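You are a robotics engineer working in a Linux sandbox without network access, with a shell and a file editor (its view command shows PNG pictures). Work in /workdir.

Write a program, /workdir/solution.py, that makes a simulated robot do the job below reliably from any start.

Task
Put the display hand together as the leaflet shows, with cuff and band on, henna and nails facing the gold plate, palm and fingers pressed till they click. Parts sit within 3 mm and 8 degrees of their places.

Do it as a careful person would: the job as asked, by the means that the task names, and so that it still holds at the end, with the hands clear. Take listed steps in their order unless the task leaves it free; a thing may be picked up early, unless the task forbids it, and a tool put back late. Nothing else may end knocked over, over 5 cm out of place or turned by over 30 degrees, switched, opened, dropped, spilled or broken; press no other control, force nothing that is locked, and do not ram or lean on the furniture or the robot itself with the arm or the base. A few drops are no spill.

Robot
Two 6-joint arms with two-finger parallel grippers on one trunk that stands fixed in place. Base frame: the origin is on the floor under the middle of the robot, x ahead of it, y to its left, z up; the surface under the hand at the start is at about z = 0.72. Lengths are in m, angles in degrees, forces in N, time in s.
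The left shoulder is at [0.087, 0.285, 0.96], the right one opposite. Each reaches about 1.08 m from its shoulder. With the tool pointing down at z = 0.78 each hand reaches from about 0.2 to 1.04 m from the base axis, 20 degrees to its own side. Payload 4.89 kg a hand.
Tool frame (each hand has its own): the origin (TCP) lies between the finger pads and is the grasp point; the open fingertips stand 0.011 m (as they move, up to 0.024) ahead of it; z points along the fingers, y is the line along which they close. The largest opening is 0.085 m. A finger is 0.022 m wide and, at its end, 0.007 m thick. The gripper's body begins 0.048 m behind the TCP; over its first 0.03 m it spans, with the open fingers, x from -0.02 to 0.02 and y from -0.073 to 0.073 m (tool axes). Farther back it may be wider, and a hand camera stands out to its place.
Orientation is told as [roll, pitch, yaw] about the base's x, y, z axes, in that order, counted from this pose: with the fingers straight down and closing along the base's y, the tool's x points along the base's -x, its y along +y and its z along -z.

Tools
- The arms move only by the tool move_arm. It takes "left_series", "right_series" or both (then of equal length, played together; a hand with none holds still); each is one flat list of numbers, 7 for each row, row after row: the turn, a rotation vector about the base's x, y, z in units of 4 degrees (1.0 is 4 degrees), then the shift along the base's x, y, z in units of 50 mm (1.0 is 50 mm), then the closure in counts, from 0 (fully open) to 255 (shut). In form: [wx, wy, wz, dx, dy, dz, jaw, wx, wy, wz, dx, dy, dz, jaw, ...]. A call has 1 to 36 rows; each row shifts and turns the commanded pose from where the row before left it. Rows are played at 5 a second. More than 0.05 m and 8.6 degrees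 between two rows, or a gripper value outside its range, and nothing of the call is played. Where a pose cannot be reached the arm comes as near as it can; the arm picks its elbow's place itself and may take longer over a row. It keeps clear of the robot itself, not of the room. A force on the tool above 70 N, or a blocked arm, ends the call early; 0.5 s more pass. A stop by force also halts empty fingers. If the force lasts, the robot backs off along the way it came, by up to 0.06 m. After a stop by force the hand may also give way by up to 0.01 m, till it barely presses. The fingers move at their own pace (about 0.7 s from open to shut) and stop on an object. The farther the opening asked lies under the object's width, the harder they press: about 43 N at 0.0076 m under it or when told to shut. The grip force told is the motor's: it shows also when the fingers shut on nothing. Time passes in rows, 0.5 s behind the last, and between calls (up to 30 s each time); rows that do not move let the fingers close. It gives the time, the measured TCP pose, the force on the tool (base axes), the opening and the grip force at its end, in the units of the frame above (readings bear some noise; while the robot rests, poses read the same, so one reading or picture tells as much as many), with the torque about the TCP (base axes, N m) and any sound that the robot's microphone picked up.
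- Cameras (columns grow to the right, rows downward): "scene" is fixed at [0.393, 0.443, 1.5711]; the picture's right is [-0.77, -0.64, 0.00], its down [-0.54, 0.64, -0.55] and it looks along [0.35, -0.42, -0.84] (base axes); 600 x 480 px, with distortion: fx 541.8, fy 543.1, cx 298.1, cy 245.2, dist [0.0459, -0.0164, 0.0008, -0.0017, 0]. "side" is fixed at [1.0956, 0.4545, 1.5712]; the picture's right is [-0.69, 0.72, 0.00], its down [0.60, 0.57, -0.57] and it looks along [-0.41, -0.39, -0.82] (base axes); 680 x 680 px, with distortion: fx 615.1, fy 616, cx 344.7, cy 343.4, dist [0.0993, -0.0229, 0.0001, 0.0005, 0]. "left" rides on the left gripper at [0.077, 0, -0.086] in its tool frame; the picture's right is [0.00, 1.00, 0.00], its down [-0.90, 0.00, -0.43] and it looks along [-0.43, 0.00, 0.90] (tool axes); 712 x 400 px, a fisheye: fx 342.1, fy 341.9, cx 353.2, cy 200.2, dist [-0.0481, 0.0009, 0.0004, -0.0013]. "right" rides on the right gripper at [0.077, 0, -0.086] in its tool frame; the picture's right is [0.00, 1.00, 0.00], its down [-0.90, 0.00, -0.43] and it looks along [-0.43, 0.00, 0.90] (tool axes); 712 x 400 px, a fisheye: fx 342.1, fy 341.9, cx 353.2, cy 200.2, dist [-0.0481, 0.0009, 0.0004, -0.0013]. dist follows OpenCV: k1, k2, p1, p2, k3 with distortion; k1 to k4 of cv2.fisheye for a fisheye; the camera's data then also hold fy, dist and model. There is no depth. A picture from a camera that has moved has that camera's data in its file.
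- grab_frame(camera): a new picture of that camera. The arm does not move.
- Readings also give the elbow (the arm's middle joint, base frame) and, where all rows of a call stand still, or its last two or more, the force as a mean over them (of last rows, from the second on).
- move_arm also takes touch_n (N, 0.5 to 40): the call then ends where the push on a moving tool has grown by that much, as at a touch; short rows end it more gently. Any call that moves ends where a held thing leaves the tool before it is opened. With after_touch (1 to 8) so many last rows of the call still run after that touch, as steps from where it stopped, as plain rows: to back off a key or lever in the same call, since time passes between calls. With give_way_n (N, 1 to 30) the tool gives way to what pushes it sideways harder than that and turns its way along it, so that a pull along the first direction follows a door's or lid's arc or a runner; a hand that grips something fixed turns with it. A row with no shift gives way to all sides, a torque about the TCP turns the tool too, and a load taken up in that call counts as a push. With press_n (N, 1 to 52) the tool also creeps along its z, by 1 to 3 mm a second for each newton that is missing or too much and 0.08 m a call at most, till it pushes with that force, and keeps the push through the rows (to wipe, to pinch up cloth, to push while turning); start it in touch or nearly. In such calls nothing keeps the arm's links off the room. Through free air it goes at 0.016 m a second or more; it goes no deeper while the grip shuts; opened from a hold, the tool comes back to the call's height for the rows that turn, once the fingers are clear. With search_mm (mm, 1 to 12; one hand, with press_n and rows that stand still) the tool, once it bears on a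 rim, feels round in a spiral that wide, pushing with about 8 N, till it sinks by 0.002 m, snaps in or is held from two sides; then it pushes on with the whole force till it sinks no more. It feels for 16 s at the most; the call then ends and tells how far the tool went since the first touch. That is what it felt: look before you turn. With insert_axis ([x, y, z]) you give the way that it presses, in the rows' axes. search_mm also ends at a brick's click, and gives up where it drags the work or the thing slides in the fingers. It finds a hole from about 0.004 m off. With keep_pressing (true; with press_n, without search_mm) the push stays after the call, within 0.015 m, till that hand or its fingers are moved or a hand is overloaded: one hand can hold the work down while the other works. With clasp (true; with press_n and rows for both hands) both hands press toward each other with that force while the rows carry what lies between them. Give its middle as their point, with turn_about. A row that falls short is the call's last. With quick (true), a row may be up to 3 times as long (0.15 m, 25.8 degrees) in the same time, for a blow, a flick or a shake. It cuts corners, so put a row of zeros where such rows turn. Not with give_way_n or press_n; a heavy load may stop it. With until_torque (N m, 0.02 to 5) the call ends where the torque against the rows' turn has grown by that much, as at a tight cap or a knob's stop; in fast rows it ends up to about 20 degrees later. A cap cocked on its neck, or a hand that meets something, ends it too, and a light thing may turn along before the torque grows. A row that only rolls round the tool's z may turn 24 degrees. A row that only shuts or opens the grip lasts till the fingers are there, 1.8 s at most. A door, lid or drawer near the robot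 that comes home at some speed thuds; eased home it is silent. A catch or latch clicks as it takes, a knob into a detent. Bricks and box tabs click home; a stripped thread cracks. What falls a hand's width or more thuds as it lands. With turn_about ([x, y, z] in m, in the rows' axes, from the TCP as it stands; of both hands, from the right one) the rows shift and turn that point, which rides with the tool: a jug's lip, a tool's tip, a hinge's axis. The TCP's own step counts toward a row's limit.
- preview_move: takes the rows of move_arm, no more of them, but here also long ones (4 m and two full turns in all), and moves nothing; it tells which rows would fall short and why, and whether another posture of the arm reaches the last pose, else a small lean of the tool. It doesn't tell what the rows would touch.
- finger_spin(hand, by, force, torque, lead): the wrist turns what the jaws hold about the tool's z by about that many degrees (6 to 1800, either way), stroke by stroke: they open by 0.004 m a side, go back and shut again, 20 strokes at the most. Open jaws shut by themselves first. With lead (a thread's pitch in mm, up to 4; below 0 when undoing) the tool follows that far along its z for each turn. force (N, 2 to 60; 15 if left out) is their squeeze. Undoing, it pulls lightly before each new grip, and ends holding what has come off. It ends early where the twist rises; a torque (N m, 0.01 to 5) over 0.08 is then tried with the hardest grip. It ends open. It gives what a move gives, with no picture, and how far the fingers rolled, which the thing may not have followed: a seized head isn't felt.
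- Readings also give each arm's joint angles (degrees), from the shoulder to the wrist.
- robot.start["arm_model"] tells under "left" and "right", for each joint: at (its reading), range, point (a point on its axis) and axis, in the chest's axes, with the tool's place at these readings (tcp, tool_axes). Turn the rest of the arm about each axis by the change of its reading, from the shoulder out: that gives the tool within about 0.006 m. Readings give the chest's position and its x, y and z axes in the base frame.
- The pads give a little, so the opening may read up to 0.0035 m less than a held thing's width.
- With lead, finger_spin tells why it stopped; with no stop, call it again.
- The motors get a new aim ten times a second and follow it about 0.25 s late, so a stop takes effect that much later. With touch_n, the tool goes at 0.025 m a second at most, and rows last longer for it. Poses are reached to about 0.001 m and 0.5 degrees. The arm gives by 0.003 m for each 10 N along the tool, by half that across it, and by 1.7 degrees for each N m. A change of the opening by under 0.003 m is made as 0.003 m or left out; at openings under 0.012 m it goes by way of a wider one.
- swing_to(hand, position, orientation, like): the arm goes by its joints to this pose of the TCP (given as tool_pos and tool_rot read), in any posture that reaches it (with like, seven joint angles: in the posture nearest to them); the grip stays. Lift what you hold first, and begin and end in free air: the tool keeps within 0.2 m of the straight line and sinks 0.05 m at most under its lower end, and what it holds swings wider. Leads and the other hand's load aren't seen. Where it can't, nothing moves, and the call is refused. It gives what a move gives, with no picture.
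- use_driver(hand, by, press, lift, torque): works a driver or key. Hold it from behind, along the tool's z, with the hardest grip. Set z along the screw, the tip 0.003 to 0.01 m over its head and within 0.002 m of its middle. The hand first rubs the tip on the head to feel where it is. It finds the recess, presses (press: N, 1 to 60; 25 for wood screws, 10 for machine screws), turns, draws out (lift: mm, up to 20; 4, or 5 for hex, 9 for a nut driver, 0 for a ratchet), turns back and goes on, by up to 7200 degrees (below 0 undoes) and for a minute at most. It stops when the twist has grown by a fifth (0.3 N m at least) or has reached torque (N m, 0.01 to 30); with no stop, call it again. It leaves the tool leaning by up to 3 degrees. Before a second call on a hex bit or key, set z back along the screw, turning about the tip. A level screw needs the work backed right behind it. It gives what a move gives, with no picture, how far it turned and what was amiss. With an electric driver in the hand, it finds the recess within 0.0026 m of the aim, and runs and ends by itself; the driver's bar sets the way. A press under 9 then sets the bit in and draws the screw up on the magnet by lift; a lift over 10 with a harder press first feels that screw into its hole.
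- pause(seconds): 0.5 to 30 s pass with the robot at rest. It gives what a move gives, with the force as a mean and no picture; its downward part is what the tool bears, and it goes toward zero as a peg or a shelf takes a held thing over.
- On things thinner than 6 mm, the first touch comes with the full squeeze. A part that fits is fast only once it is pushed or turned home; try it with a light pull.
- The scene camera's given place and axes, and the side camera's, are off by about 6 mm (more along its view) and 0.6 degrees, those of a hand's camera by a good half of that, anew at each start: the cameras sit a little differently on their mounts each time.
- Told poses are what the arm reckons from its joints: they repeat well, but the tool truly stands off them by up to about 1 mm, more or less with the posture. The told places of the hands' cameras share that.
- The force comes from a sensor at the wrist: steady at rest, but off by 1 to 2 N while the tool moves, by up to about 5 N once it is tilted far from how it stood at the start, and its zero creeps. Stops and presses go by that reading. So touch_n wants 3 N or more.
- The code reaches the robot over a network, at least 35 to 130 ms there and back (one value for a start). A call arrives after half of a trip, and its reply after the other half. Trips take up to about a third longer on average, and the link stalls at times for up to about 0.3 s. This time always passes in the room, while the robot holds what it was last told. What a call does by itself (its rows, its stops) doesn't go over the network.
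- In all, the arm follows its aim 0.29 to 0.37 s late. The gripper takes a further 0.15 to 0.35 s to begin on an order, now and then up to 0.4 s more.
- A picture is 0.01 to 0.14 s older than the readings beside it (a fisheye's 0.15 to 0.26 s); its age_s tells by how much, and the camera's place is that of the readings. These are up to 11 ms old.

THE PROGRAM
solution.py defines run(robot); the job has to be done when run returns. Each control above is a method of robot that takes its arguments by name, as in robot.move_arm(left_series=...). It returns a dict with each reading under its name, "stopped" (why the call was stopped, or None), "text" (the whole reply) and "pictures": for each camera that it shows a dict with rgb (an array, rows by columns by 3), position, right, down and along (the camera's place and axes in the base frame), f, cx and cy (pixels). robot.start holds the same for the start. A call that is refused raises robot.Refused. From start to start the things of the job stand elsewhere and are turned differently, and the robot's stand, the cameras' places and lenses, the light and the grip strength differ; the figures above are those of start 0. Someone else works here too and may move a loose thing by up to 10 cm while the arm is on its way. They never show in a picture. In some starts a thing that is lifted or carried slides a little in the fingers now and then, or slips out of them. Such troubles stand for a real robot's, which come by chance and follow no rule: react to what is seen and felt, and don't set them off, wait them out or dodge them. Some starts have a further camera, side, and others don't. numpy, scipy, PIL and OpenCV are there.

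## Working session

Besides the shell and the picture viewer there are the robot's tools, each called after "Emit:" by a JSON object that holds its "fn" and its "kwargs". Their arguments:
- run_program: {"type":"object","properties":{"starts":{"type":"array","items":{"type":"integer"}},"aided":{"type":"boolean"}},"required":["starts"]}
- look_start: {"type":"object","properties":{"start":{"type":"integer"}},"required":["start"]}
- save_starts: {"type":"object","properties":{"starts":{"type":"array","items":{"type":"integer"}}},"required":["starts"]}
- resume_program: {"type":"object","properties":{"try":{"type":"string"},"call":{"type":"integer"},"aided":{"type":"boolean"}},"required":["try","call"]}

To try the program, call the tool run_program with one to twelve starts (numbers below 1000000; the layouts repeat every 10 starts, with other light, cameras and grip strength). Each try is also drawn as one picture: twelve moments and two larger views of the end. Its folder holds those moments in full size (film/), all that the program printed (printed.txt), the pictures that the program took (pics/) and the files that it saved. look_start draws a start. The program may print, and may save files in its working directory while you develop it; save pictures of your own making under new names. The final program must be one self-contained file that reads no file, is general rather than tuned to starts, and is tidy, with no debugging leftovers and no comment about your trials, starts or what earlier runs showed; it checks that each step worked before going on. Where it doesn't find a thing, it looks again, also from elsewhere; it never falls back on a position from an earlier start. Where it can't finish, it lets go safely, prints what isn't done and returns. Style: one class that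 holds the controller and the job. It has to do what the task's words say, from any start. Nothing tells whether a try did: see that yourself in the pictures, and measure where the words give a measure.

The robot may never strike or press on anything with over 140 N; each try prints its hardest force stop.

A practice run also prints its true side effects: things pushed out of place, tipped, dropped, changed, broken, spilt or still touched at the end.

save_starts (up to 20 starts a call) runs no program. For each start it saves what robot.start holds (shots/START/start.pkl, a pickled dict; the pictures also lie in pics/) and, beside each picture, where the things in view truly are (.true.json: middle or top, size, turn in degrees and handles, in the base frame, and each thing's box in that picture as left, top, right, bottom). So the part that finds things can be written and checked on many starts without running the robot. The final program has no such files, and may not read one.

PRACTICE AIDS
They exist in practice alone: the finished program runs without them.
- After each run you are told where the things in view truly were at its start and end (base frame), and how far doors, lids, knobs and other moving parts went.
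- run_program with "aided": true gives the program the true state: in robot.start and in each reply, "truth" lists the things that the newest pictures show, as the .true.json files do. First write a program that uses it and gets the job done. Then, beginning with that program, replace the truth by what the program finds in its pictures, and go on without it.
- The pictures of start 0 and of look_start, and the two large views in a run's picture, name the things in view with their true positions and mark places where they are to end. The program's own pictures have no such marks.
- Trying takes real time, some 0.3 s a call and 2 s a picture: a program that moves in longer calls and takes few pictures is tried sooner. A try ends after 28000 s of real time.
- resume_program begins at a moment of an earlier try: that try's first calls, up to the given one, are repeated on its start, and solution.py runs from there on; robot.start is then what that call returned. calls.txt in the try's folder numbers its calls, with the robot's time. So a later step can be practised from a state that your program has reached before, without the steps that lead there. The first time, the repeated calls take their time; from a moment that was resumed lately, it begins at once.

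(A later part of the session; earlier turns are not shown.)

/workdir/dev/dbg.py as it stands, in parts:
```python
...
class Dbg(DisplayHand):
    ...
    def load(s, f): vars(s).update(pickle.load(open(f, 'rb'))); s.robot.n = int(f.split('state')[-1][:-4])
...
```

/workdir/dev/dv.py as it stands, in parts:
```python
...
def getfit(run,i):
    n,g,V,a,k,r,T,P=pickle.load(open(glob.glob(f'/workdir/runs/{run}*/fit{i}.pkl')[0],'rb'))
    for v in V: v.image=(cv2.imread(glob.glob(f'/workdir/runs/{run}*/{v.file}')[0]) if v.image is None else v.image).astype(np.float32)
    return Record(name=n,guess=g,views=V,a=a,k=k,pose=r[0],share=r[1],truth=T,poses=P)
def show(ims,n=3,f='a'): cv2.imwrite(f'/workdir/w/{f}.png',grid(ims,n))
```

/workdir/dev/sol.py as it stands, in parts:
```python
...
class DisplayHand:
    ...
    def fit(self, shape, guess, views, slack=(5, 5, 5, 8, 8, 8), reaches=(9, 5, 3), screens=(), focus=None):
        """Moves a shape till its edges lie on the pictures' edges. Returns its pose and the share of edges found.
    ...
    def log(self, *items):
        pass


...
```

```bash
cd /workdir && sed -n 1,45p runs/023_start31/log.txt | cut -c1-200
```

```text
1 f0 STATE
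1 f0 STEP first_look 1.2 1
63 f2 found stand err[ 0.  -0.2  1.1] yaw 171.3/-9 tilt 0.2/0 0.7112 1.068
63 f2 found palm err[ 0.1 -0.8  0.9] yaw -164.0/-164 tilt 87.7/90 0.6509 0.9798
63 f2 found cuff err[ 0.9 -0.1 -0.2] yaw 0.0/107 tilt 2.2/0 0.7701 1.1
63 f2 found index err[ 0.8 -0.1  1. ] yaw -14.9/28 tilt 91.5/92 0.9449 1.378
63 f2 found little err[-0.1 -0.1  1.6] yaw 18.6/22 tilt 92.3/93 0.9143 1.356
63 f2 found thumb err[ 1.6 -0.2  0.8] yaw -85.3/-85 tilt 88.6/89 0.8037 1.228
63 f2 found ring err[0.1 0.  1.6] yaw 15.5/20 tilt 93.0/92 0.8385 1.204
63 f2 found middle err[ 0.3 -0.1 -0.2] yaw 98.5/100 tilt 0.6/0 0.6628 0.967
63 f2 found band err[0.3 0.3 0.2] yaw 0.0/180 tilt 1.5/0 0.628 0.9335
64 f2 STATE
64 f2 STEP lay_out 132.4 179
69 f3 confirm stand err[ 0.6 -0.6  0.4] yaw -8.9/-9 tilt 0.3/0 0.6908
73 f5 confirm stand err[ 0.8 -0.6  0.2] yaw -8.8/-9 tilt 0.3/0 0.5951
79 f5 hold stand 0.0464 [-0.3  1.5  3.8]
84 f5 set_down stand [1.23 0.56 0.67]
90 f6 confirm stand err[-0.3  0.3 -0.6] yaw 180.0/180 tilt 0.5/0 0.6244
94 f7 confirm stand err[-0.2  0.3 -0.6] yaw -179.8/180 tilt 0.5/0 0.6396
98 f8 confirm stand err[-0.2  0.2 -0.6] yaw -179.8/180 tilt 0.5/0 0.6462
102 f9 confirm stand err[-0.3  0.4 -0.4] yaw -180.0/180 tilt 0.5/0 0.6576
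102 f9 TROUBLE the stand doesn't come onto the bench
140 f10 stand stand err[ 0.2  0.2 -0.2] yaw 180.0/180 tilt 0.0/0 0.769
140 f10 found palm err[ 0.1 -0.4  1.2] yaw -164.1/-164 tilt 91.6/90 0.6848 1.042
140 f10 found cuff err[ 1.  -0.2 -0.2] yaw 0.0/107 tilt 1.4/0 0.7954 1.121
140 f10 found little err[-0.2 -0.3  1.1] yaw 23.8/22 tilt 91.2/93 0.9511 1.397
140 f10 found index err[ 0.7 -0.1  0.7] yaw -44.6/28 tilt 91.8/92 0.9391 1.375
140 f10 found ring err[-0.2 -0.3  1.2] yaw 16.4/20 tilt 92.5/92 0.8737 1.242
140 f10 found thumb err[ 1.6 -0.4 -0.2] yaw -85.2/-85 tilt 89.4/89 0.8039 1.233
140 f10 found middle err[ 0.  -0.2 -0.7] yaw 99.0/100 tilt 0.5/0 0.6848 1.046
140 f10 found band err[ 0.4  0.  -0.1] yaw 0.0/180 tilt 1.1/0 0.6336 0.9581
145 f11 confirm stand err[-0.3  0.2 -0.7] yaw 179.9/180 tilt 0.5/0 0.6496
151 f12 confirm band err[-0.4 -0.2 -0.2] yaw 0.0/180 tilt 0.2/0 0.6591
155 f14 confirm band err[-0.3  0.   0.2] yaw 0.0/180 tilt 0.5/0 0.6293
161 f14 hold band 0.022 [ 1.2 -1.2  3.1]
166 f14 set_down band [ 1.62  0.7  -0.1 ]
169 f14 STATE
169 f14 STEP ('cuff',) 334.8 412
174 f15 confirm cuff err[ 0.8 -0.4 -0.8] yaw 0.0/107 tilt 0.1/0 0.807
178 f17 confirm cuff err[ 0.6 -0.2 -0.1] yaw 0.0/107 tilt 0.1/0 0.7828
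184 f17 hold cuff 0.0588 [ 0.1 -0.7  1.9]
189 f17 set_down cuff [-0.78 -0.26  0.  ]
200 f18 confirm cuff err[-0.1  0.2 -0.7] yaw 179.9/-74 tilt 0.4/0 0.85
204 f20 confirm cuff err[-0.1  0.3 -0.4] yaw 179.9/-74 tilt 0.2/0 0.8292
210 f20 hold cuff 0.0588 [-0.2 -0.1  1.1]
```

```bash
cd /workdir/dev && cat dv.py && python - <<'E'
from dv import *
import pickle
ims=[]
for i in (9,11):
    f=pickle.load(open(f'/workdir/runs/023_start31/fit{i}.pkl','rb'))
    ims.append(cv2.imread('/workdir/runs/023_start31/'+f[2][0].file)[...,::-1])
cv2.imwrite('/workdir/w/a.png',np.vstack(ims))
E
```

```text
import sys,glob,pickle,json,time; sys.path.insert(0,'/workdir/dev')
from sol import *
from vis import grid
np.set_printoptions(precision=2,suppress=True,linewidth=200)
D=DisplayHand.__new__(DisplayHand); D.shapes=D.kit()
cal=pickle.load(open('/workdir/dev/cal.pkl','rb'))
def toolpose(r,h):
    T=shift(r[h+'_tool_pos']); T[:3,:3]=Rotation.from_euler('xyz',r[h+'_tool_rot'],degrees=True).as_matrix()@np.diag([-1.,1,-1]); return T
CUBE=D.mesh([D.block((0,0,0),(1,1,1))]).triangles/MM
def boxtris(b,m=0): return ((b[:,0]-m)[:,None,None]+CUBE*(b[:,1]-b[:,0]+2*m)[:,None,None]).reshape(-1,3,3)
def key(t): return t['name'].split()[1] if t['name'].startswith('wooden') else t['name'].split()[-1]
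def oldview(f,s=None):
    d=pickle.load(open(f,'rb')); h,c=list(d['rep']['pictures'].items())[0]
    T=shift(c['position']); T[:3,:3]=Rotation.from_matrix(np.stack([c['right'],c['down'],c['along']],1)).as_matrix(); told=T
    if s is not None: x=cal[s,h]; T=T@shift(x[:3]*MM)@turn(x[3:])
    scr=np.vstack([apply(toolpose(d['last'],g),boxtris(D.gripper_boxes(d['last'][g+'_gripper_width'])[:-1],MM)) for g in HANDS])
    return Record(hand=h,pose=T,told=told,tool=toolpose(d['last'],h),width=d['last'][h+'_gripper_width'],image=cv2.GaussianBlur(c['rgb'].astype(np.float32),(0,0),0.6),focal=np.array([c['f'],c['fy']]),centre=np.array([c['cx'],c['cy']]),dist=np.array(c['dist']),screens=scr,truth={key(t):t for t in d['rep'].get('truth',[])},last=d['last'])
def draw(view,items,size=350,screens=(),centre=None,half=None):
    out=[D.outline(view,sh,T,np.vstack([view.screens,*screens])) for sh,T in items]
    px=D.project(view,np.vstack([apply(T,sh.skin) for sh,T in items])); c=(px.min(0)+px.max(0))/2; hw=(px.max(0)-px.min(0)).max()/2+12
    if centre is not None: c=D.project(view,centre); hw=half
    k=size/(2*hw); M=np.array([[k,0,size/2-k*c[0]],[0,k,size/2-k*c[1]]])
    im=cv2.warpAffine(view.image[...,::-1].clip(0,255).astype(np.uint8),M,(size,size),flags=cv2.INTER_CUBIC)
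    for o,col in zip(out,[(0,255,0),(255,255,0),(255,0,255)]*5):
        for p in o[1]@M[:,:2].T+M[:,2]: cv2.circle(im,tuple((p*16).round().astype(int).tolist()),10,col,-1,cv2.LINE_AA,4)
    return im
def truthpose(n,t,roll=0):
    sh=D.shapes[n]; R=turn(t['yaw']*Z)
    if n=='palm' and t['tilt']>45: R=R@turn(90*X)
    elif t['tilt']>45: R=turn(roll*Z)@turn(92*X)
    return shift(t['centre'])@R@shift(-sh.middle)
def getfit(run,i):
    n,g,V,a,k,r,T,P=pickle.load(open(glob.glob(f'/workdir/runs/{run}*/fit{i}.pkl')[0],'rb'))
    for v in V: v.image=(cv2.imread(glob.glob(f'/workdir/runs/{run}*/{v.file}')[0]) if v.image is None else v.image).astype(np.float32)
    return Record(name=n,guess=g,views=V,a=a,k=k,pose=r[0],share=r[1],truth=T,poses=P)
def show(ims,n=3,f='a'): cv2.imwrite(f'/workdir/w/{f}.png',grid(ims,n))
```

View /workdir/w/a.png

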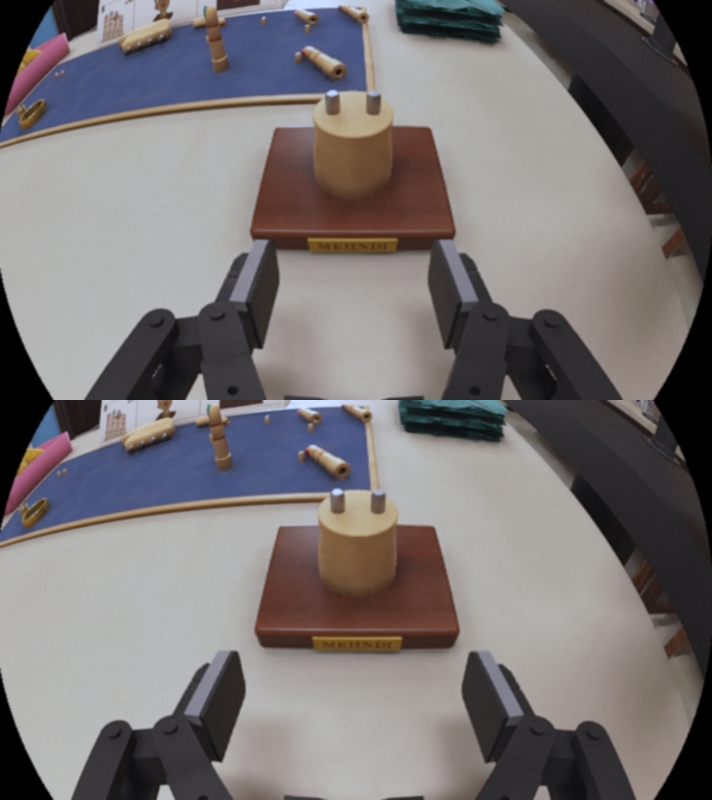

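View /workdir/runs/023_start39/film.png

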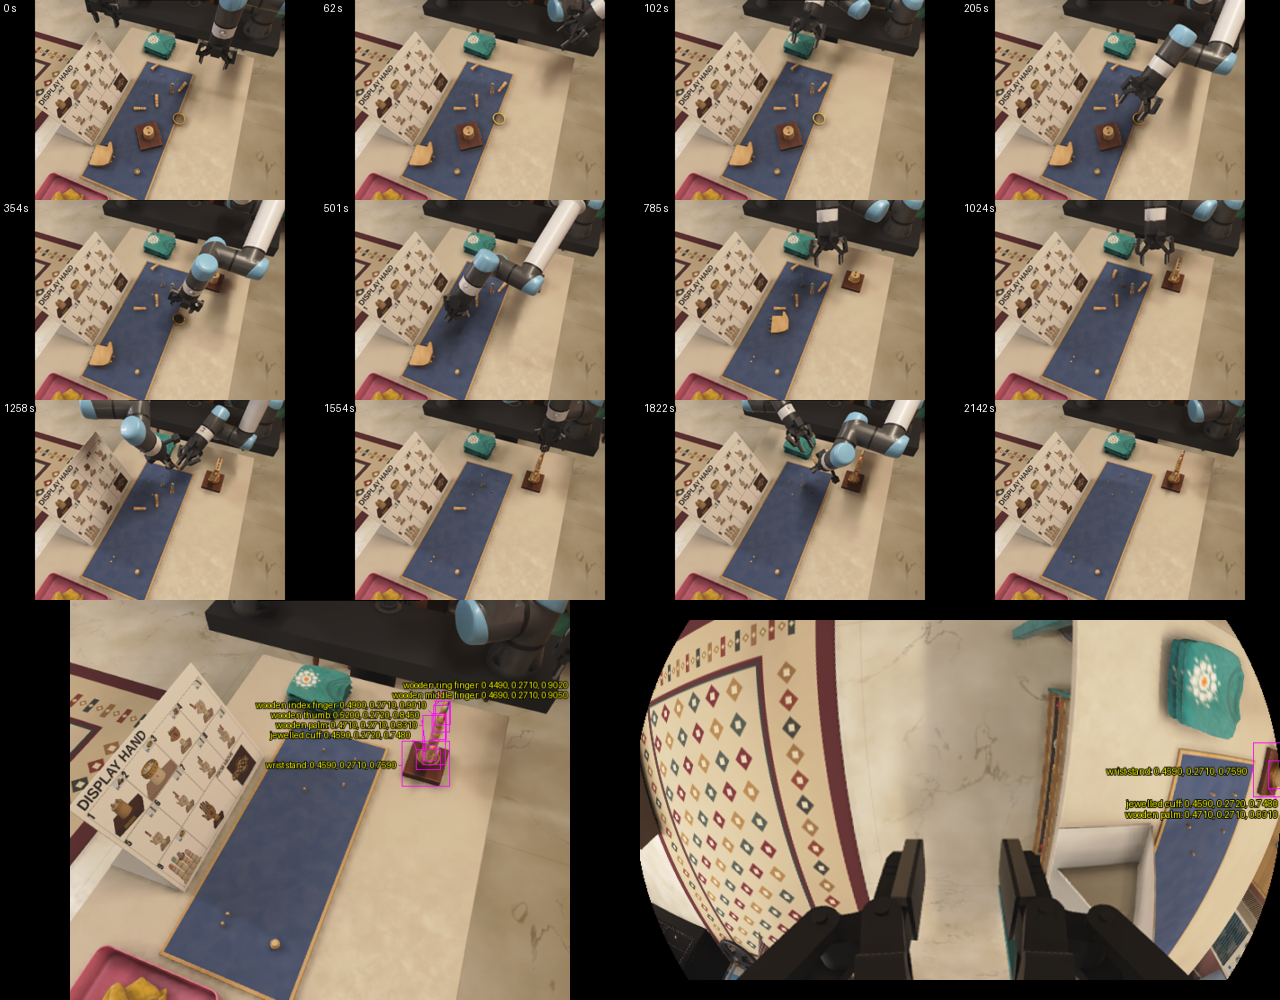

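View /workdir/start0/pics/000_scene.png

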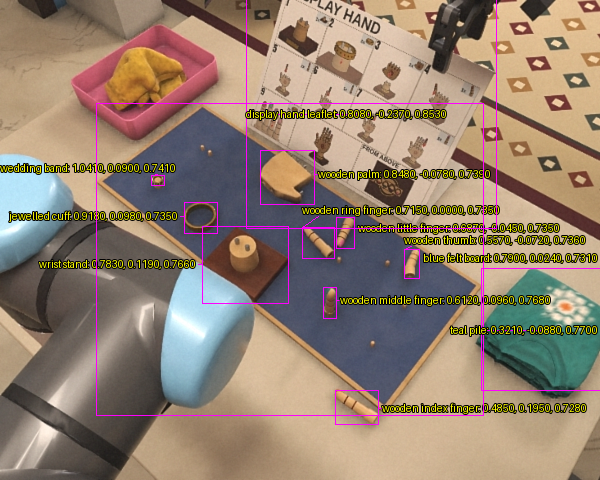

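```bash
cd /workdir/dev && ls ../runs/002_start0 ../runs/002_start0/pics | head -30; python - <<'E'
from dv import *
import pickle,re
ims=[]
for run in ('023_start39','023_start34'):
    n=max(int(re.findall(r'fit(\d+)',f)[0]) for f in glob.glob(f'/workdir/runs/{run}/fit*.pkl'))
    f=getfit(run,n)
    for v in f.views: ims.append(v.image[:,156:556,::-1].astype(np.uint8))
    # cuff seated
    for i in range(1,n):
        g=pickle.load(open(f'/workdir/runs/{run}/fit{i}.pkl','rb'))
        if g[0]=='cuff': last=i
    f=getfit(run,last); ims.append(f.views[0].image[:,156:556,::-1].astype(np.uint8))
show(ims,3)
E
```

```text
../runs/002_start0:
calls.txt
film
film.png
l_00.pkl
l_01.pkl
l_02.pkl
l_03.pkl
l_10.pkl
l_11.pkl
l_12.pkl
l_13.pkl
l_20.pkl
l_21.pkl
l_22.pkl
l_23.pkl
l_all.pkl
pics
printed.txt
solution.py

../runs/002_start0/pics:
000_left.json
000_left.png
000_right.json
000_right.png
000_scene.json
000_scene.png
000_side.json
000_side.png
```

View /workdir/w/a.png

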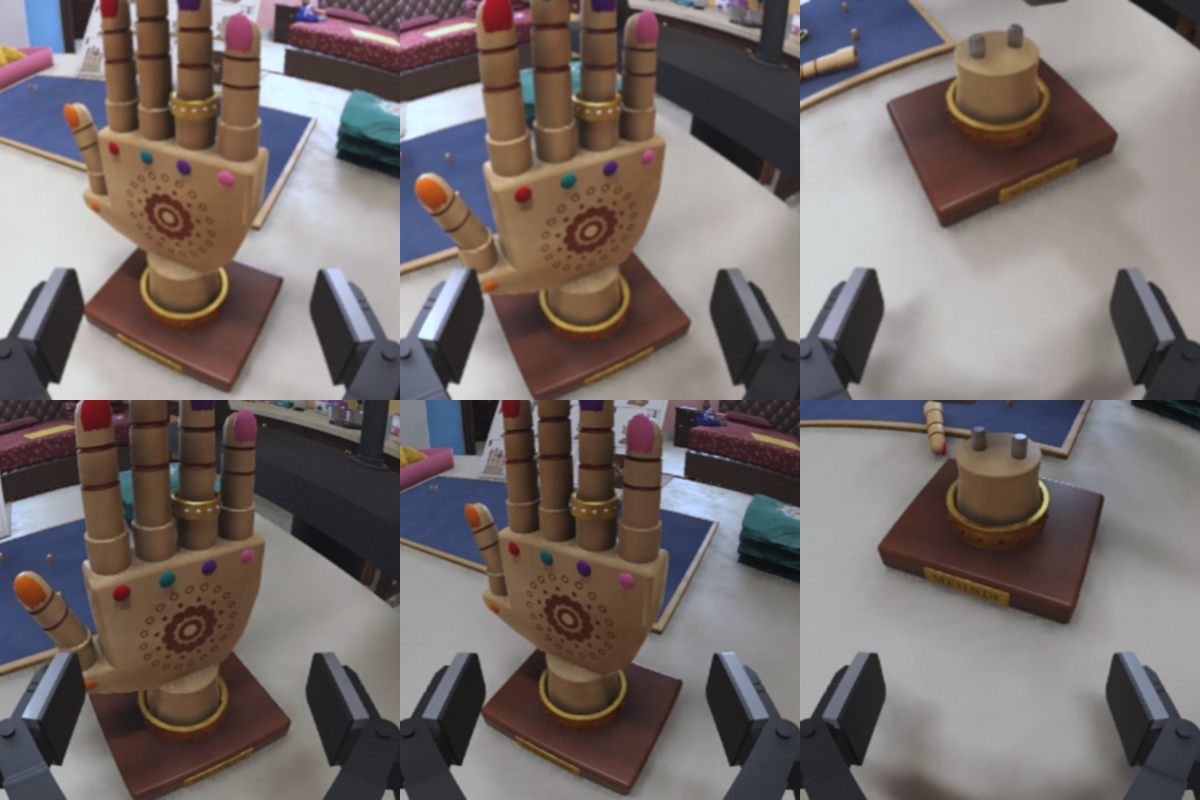

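```bash
cd /workdir && cat dev/lint.py dev/ed.py && python dev/lint.py dev/sol.py x; awk 'length>120 {print FILENAME": "FNR": "length}' src/*.py; python -m pyflakes --version; python -m pycodestyle --version
```

```text
import ast,sys,builtins,symtable
src=open(sys.argv[1]).read(); t=ast.parse(src)
defs={n.name:n for n in ast.walk(t) if isinstance(n,ast.FunctionDef)}
at=[n for n in ast.walk(t) if isinstance(n,ast.Attribute) and isinstance(n.value,ast.Name) and n.value.id in('self','cls')]
st={n.attr for n in at if isinstance(n.ctx,ast.Store)}
bad={n.attr for n in at}-set(defs)-st
top=symtable.symtable(src,'x','exec'); G={s.get_name() for s in top.get_symbols() if s.is_assigned() or s.is_imported()}|set(dir(builtins)); used=set()
def walk(tb):
    for s in tb.get_symbols():
        if s.is_global() and s.is_referenced():
            used.add(s.get_name())
            if s.get_name() not in G: bad.add(s.get_name())
    for c in tb.get_children(): walk(c)
walk(top)
if bad: print('UNDEFINED',bad)
if len(sys.argv)>2:
    names={n.attr for n in ast.walk(t) if isinstance(n,ast.Attribute) and isinstance(n.ctx,ast.Load)}|{n.id for n in ast.walk(t) if isinstance(n,ast.Name) and isinstance(n.ctx,ast.Load)}
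    print('unused',(set(defs)|st|(G-set(dir(builtins))))-names); print('long',[i+1 for i,l in enumerate(src.split('\n')) if len(l)>120])
def sub(f,a,b,new):
    f='/workdir/src/'+f+'.py'; s=open(f).read(); i=s.index(a); j=s.index(b,i) if b else len(s); open(f,'w').write(s[:i]+new+s[j:])
def rep(f,a,b):
    f='/workdir/src/'+f+'.py'; s=open(f).read(); assert a in s,a; open(f,'w').write(s.replace(a,b))
unused {'__init__'}
long [38, 199, 301, 316, 319, 334, 344, 381, 395, 452, 474, 608, 686, 704, 742, 828, 937, 953, 1221, 1258]
src/a_head.py: 38: 122
src/c_shapes.py: 83: 127
src/d_vision.py: 76: 121
src/d_vision.py: 91: 126
src/d_vision.py: 94: 121
src/d_vision.py: 109: 129
src/e_motion.py: 5: 123
src/e_motion.py: 42: 121
src/e_motion.py: 56: 124
src/e_motion.py: 113: 131
src/e_motion.py: 135: 126
src/g_look.py: 30: 122
src/g_look.py: 108: 122
src/h_find.py: 11: 125
src/h_find.py: 49: 122
src/h_find.py: 135: 123
src/h_find.py: 244: 138
src/h_find.py: 260: 121
src/i_handle.py: 218: 130
src/i_handle.py: 255: 122
python3.13: No module named pyflakes
python3.13: No module named pycodestyle
```

```bash
cd /workdir && python - <<'E'
import glob,re
import numpy as np
pre=[];post=[]
for d in sorted(glob.glob('runs/02[23]*')):
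    L=open(d+'/log.txt').read().split('\n')
    prev=None;pushed=False
    for l in L:
        w=re.sub(r'[\[\]]',' ',l).split()
        if len(w)<3: continue
        if w[2]=='seated' and w[3] not in('cuff','band'):
            z=float(w[-4])
            if pushed: pre.append(prev); post.append((w[3],z,f)); pushed=False
            prev=z
        if w[2]=='push': 
            if not pushed: f=0
            pushed=True; f=max(f,float(w[5]))
for n in ('palm','thumb','index','middle','ring','little'):
    a=np.array([(p,q[1],q[2]) for p,q in zip(pre,post) if q[0]==n])
    print(n,len(a),'pre',a[:,0].min(),a[:,0].max(),'post',a[:,1].min(),a[:,1].max(),'F',a[:,2].min(),a[:,2].max())
E
grep -h -B2 slipped runs/02[23]*/log.txt | cut -c1-110 | grep -v '^--' | paste - - - | awk '{print}' | sed -E 's/err\[[^]]*\]//; s/ +/ /g' | cut -c1-260; sed -n 630,636p runs/023_start32/calls.txt | cut -c1-300
```

```text
palm 19 pre 1.28 1.87 post -0.21 0.7 F 10.4 22.5
thumb 18 pre 0.63 0.97 post -0.46 -0.23 F 11.0 29.2
index 18 pre 1.04 1.41 post -0.11 0.3 F 7.5 21.7
middle 12 pre 0.93 1.39 post -0.13 0.2 F 10.8 17.3
ring 12 pre 1.0 1.44 post -0.13 0.28 F 11.3 20.9
little 11 pre 1.51 1.84 post 0.37 0.71 F 13.4 21.3
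122 f13 confirm ring yaw 30.3/41 tilt 92.6/92 0.8337	129 f13 hold ring 0.0175 [-0.4 0.1 1.7]	130 f13 TROUBLE the ring slipped out of the left hand
208 f22 confirm cuff yaw 0.0/-30 tilt 12.7/12 0.8022	215 f22 hold cuff 0.0604 [-0.5 -1.2 0.8]	218 f22 TROUBLE the cuff slipped out of the left hand
700 f90 confirm index yaw -34.1/-24 tilt 92.2/92 0.7398	707 f90 hold index 0.0175 [-0.5 0.3 1.4]	708 f90 TROUBLE the index slipped out of the left hand
753 f94 confirm index yaw 144.4/144 tilt 91.9/92 0.7397	760 f94 hold index 0.0175 [-0.3 -0.1 1. ]	764 f94 TROUBLE the index slipped out of the left hand
1125 f158 confirm little yaw -179.0/-176 tilt 92.0/93 0.9005	1132 f158 hold little 0.0175 [-0.1 0.9 1.3]	1136 f158 TROUBLE the little slipped out of the left hand
456 f65 confirm index yaw -51.9/-31 tilt 92.7/92 0.6991	463 f65 hold index 0.0176 [ 0. 0.6 -0.7]	467 f65 TROUBLE the index slipped out of the left hand
170 f19 confirm cuff yaw -179.9/-37 tilt 0.1/0 0.8166	177 f19 hold cuff 0.06 [-0.1 -0.2 0.5]	180 f19 TROUBLE the cuff slipped out of the right hand
229 f23 confirm cuff yaw 0.0/-37 tilt 0.2/0 0.8197	236 f23 hold cuff 0.06 [-0.1 0.1 0.5]	239 f23 TROUBLE the cuff slipped out of the right hand
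72 f5 confirm stand yaw 111.1/111 tilt 0.4/0 0.5973	78 f5 hold stand 0.0465 [-1.2 -1.3 -0.9]	81 f5 TROUBLE the stand slipped out of the left hand
621 f98 nail index 0.9448 1.5	628 f98 hold index 0.0147 [-0.6 -1.2 0.5]	634 f98 TROUBLE the index slipped out of the right hand
797 f123 confirm middle yaw 96.0/100 tilt 0.5/0 0.6935	803 f123 hold middle 0.0147 [0.1 0.2 0.8]	806 f123 TROUBLE the middle slipped out of the right hand
153 f14 confirm band yaw 0.0/180 tilt 0.5/0 0.6557	159 f14 hold band 0.022 [-1.9 0.9 2.4]	162 f14 TROUBLE the band slipped out of the left hand
72 f5 confirm stand yaw -144.3/-144 tilt 0.5/0 0.6184	78 f5 hold stand 0.0459 [ 2.1 -1.8 0.6]	81 f5 TROUBLE the stand slipped out of the left hand
483 f50 confirm thumb yaw -94.1/-94 tilt 89.1/89 0.8088	489 f50 hold thumb 0.0178 [-0.2 0.3 0.5]	493 f50 TROUBLE the thumb slipped out of the left hand
961 f130 nail little 0.9566 1	968 f130 hold little 0.0148 [ 1.7 -0.1 -0.4]	974 f130 TROUBLE the little slipped out of the right hand
1139 f155 confirm band yaw -0.0/0 tilt 1.5/0 0.7611	1145 f155 hold band 0.0211 [-0.2 -0.5 -0.2]	1148 f155 TROUBLE the band slipped out of the right hand
630 1066.9 s move_arm
631 1067.0 s preview_move
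632 1073.6 s move_arm
633 1073.8 s preview_move
634 1077.3 s move_arm
635 1079.4 s pause
636 1083.0 s move_arm
```

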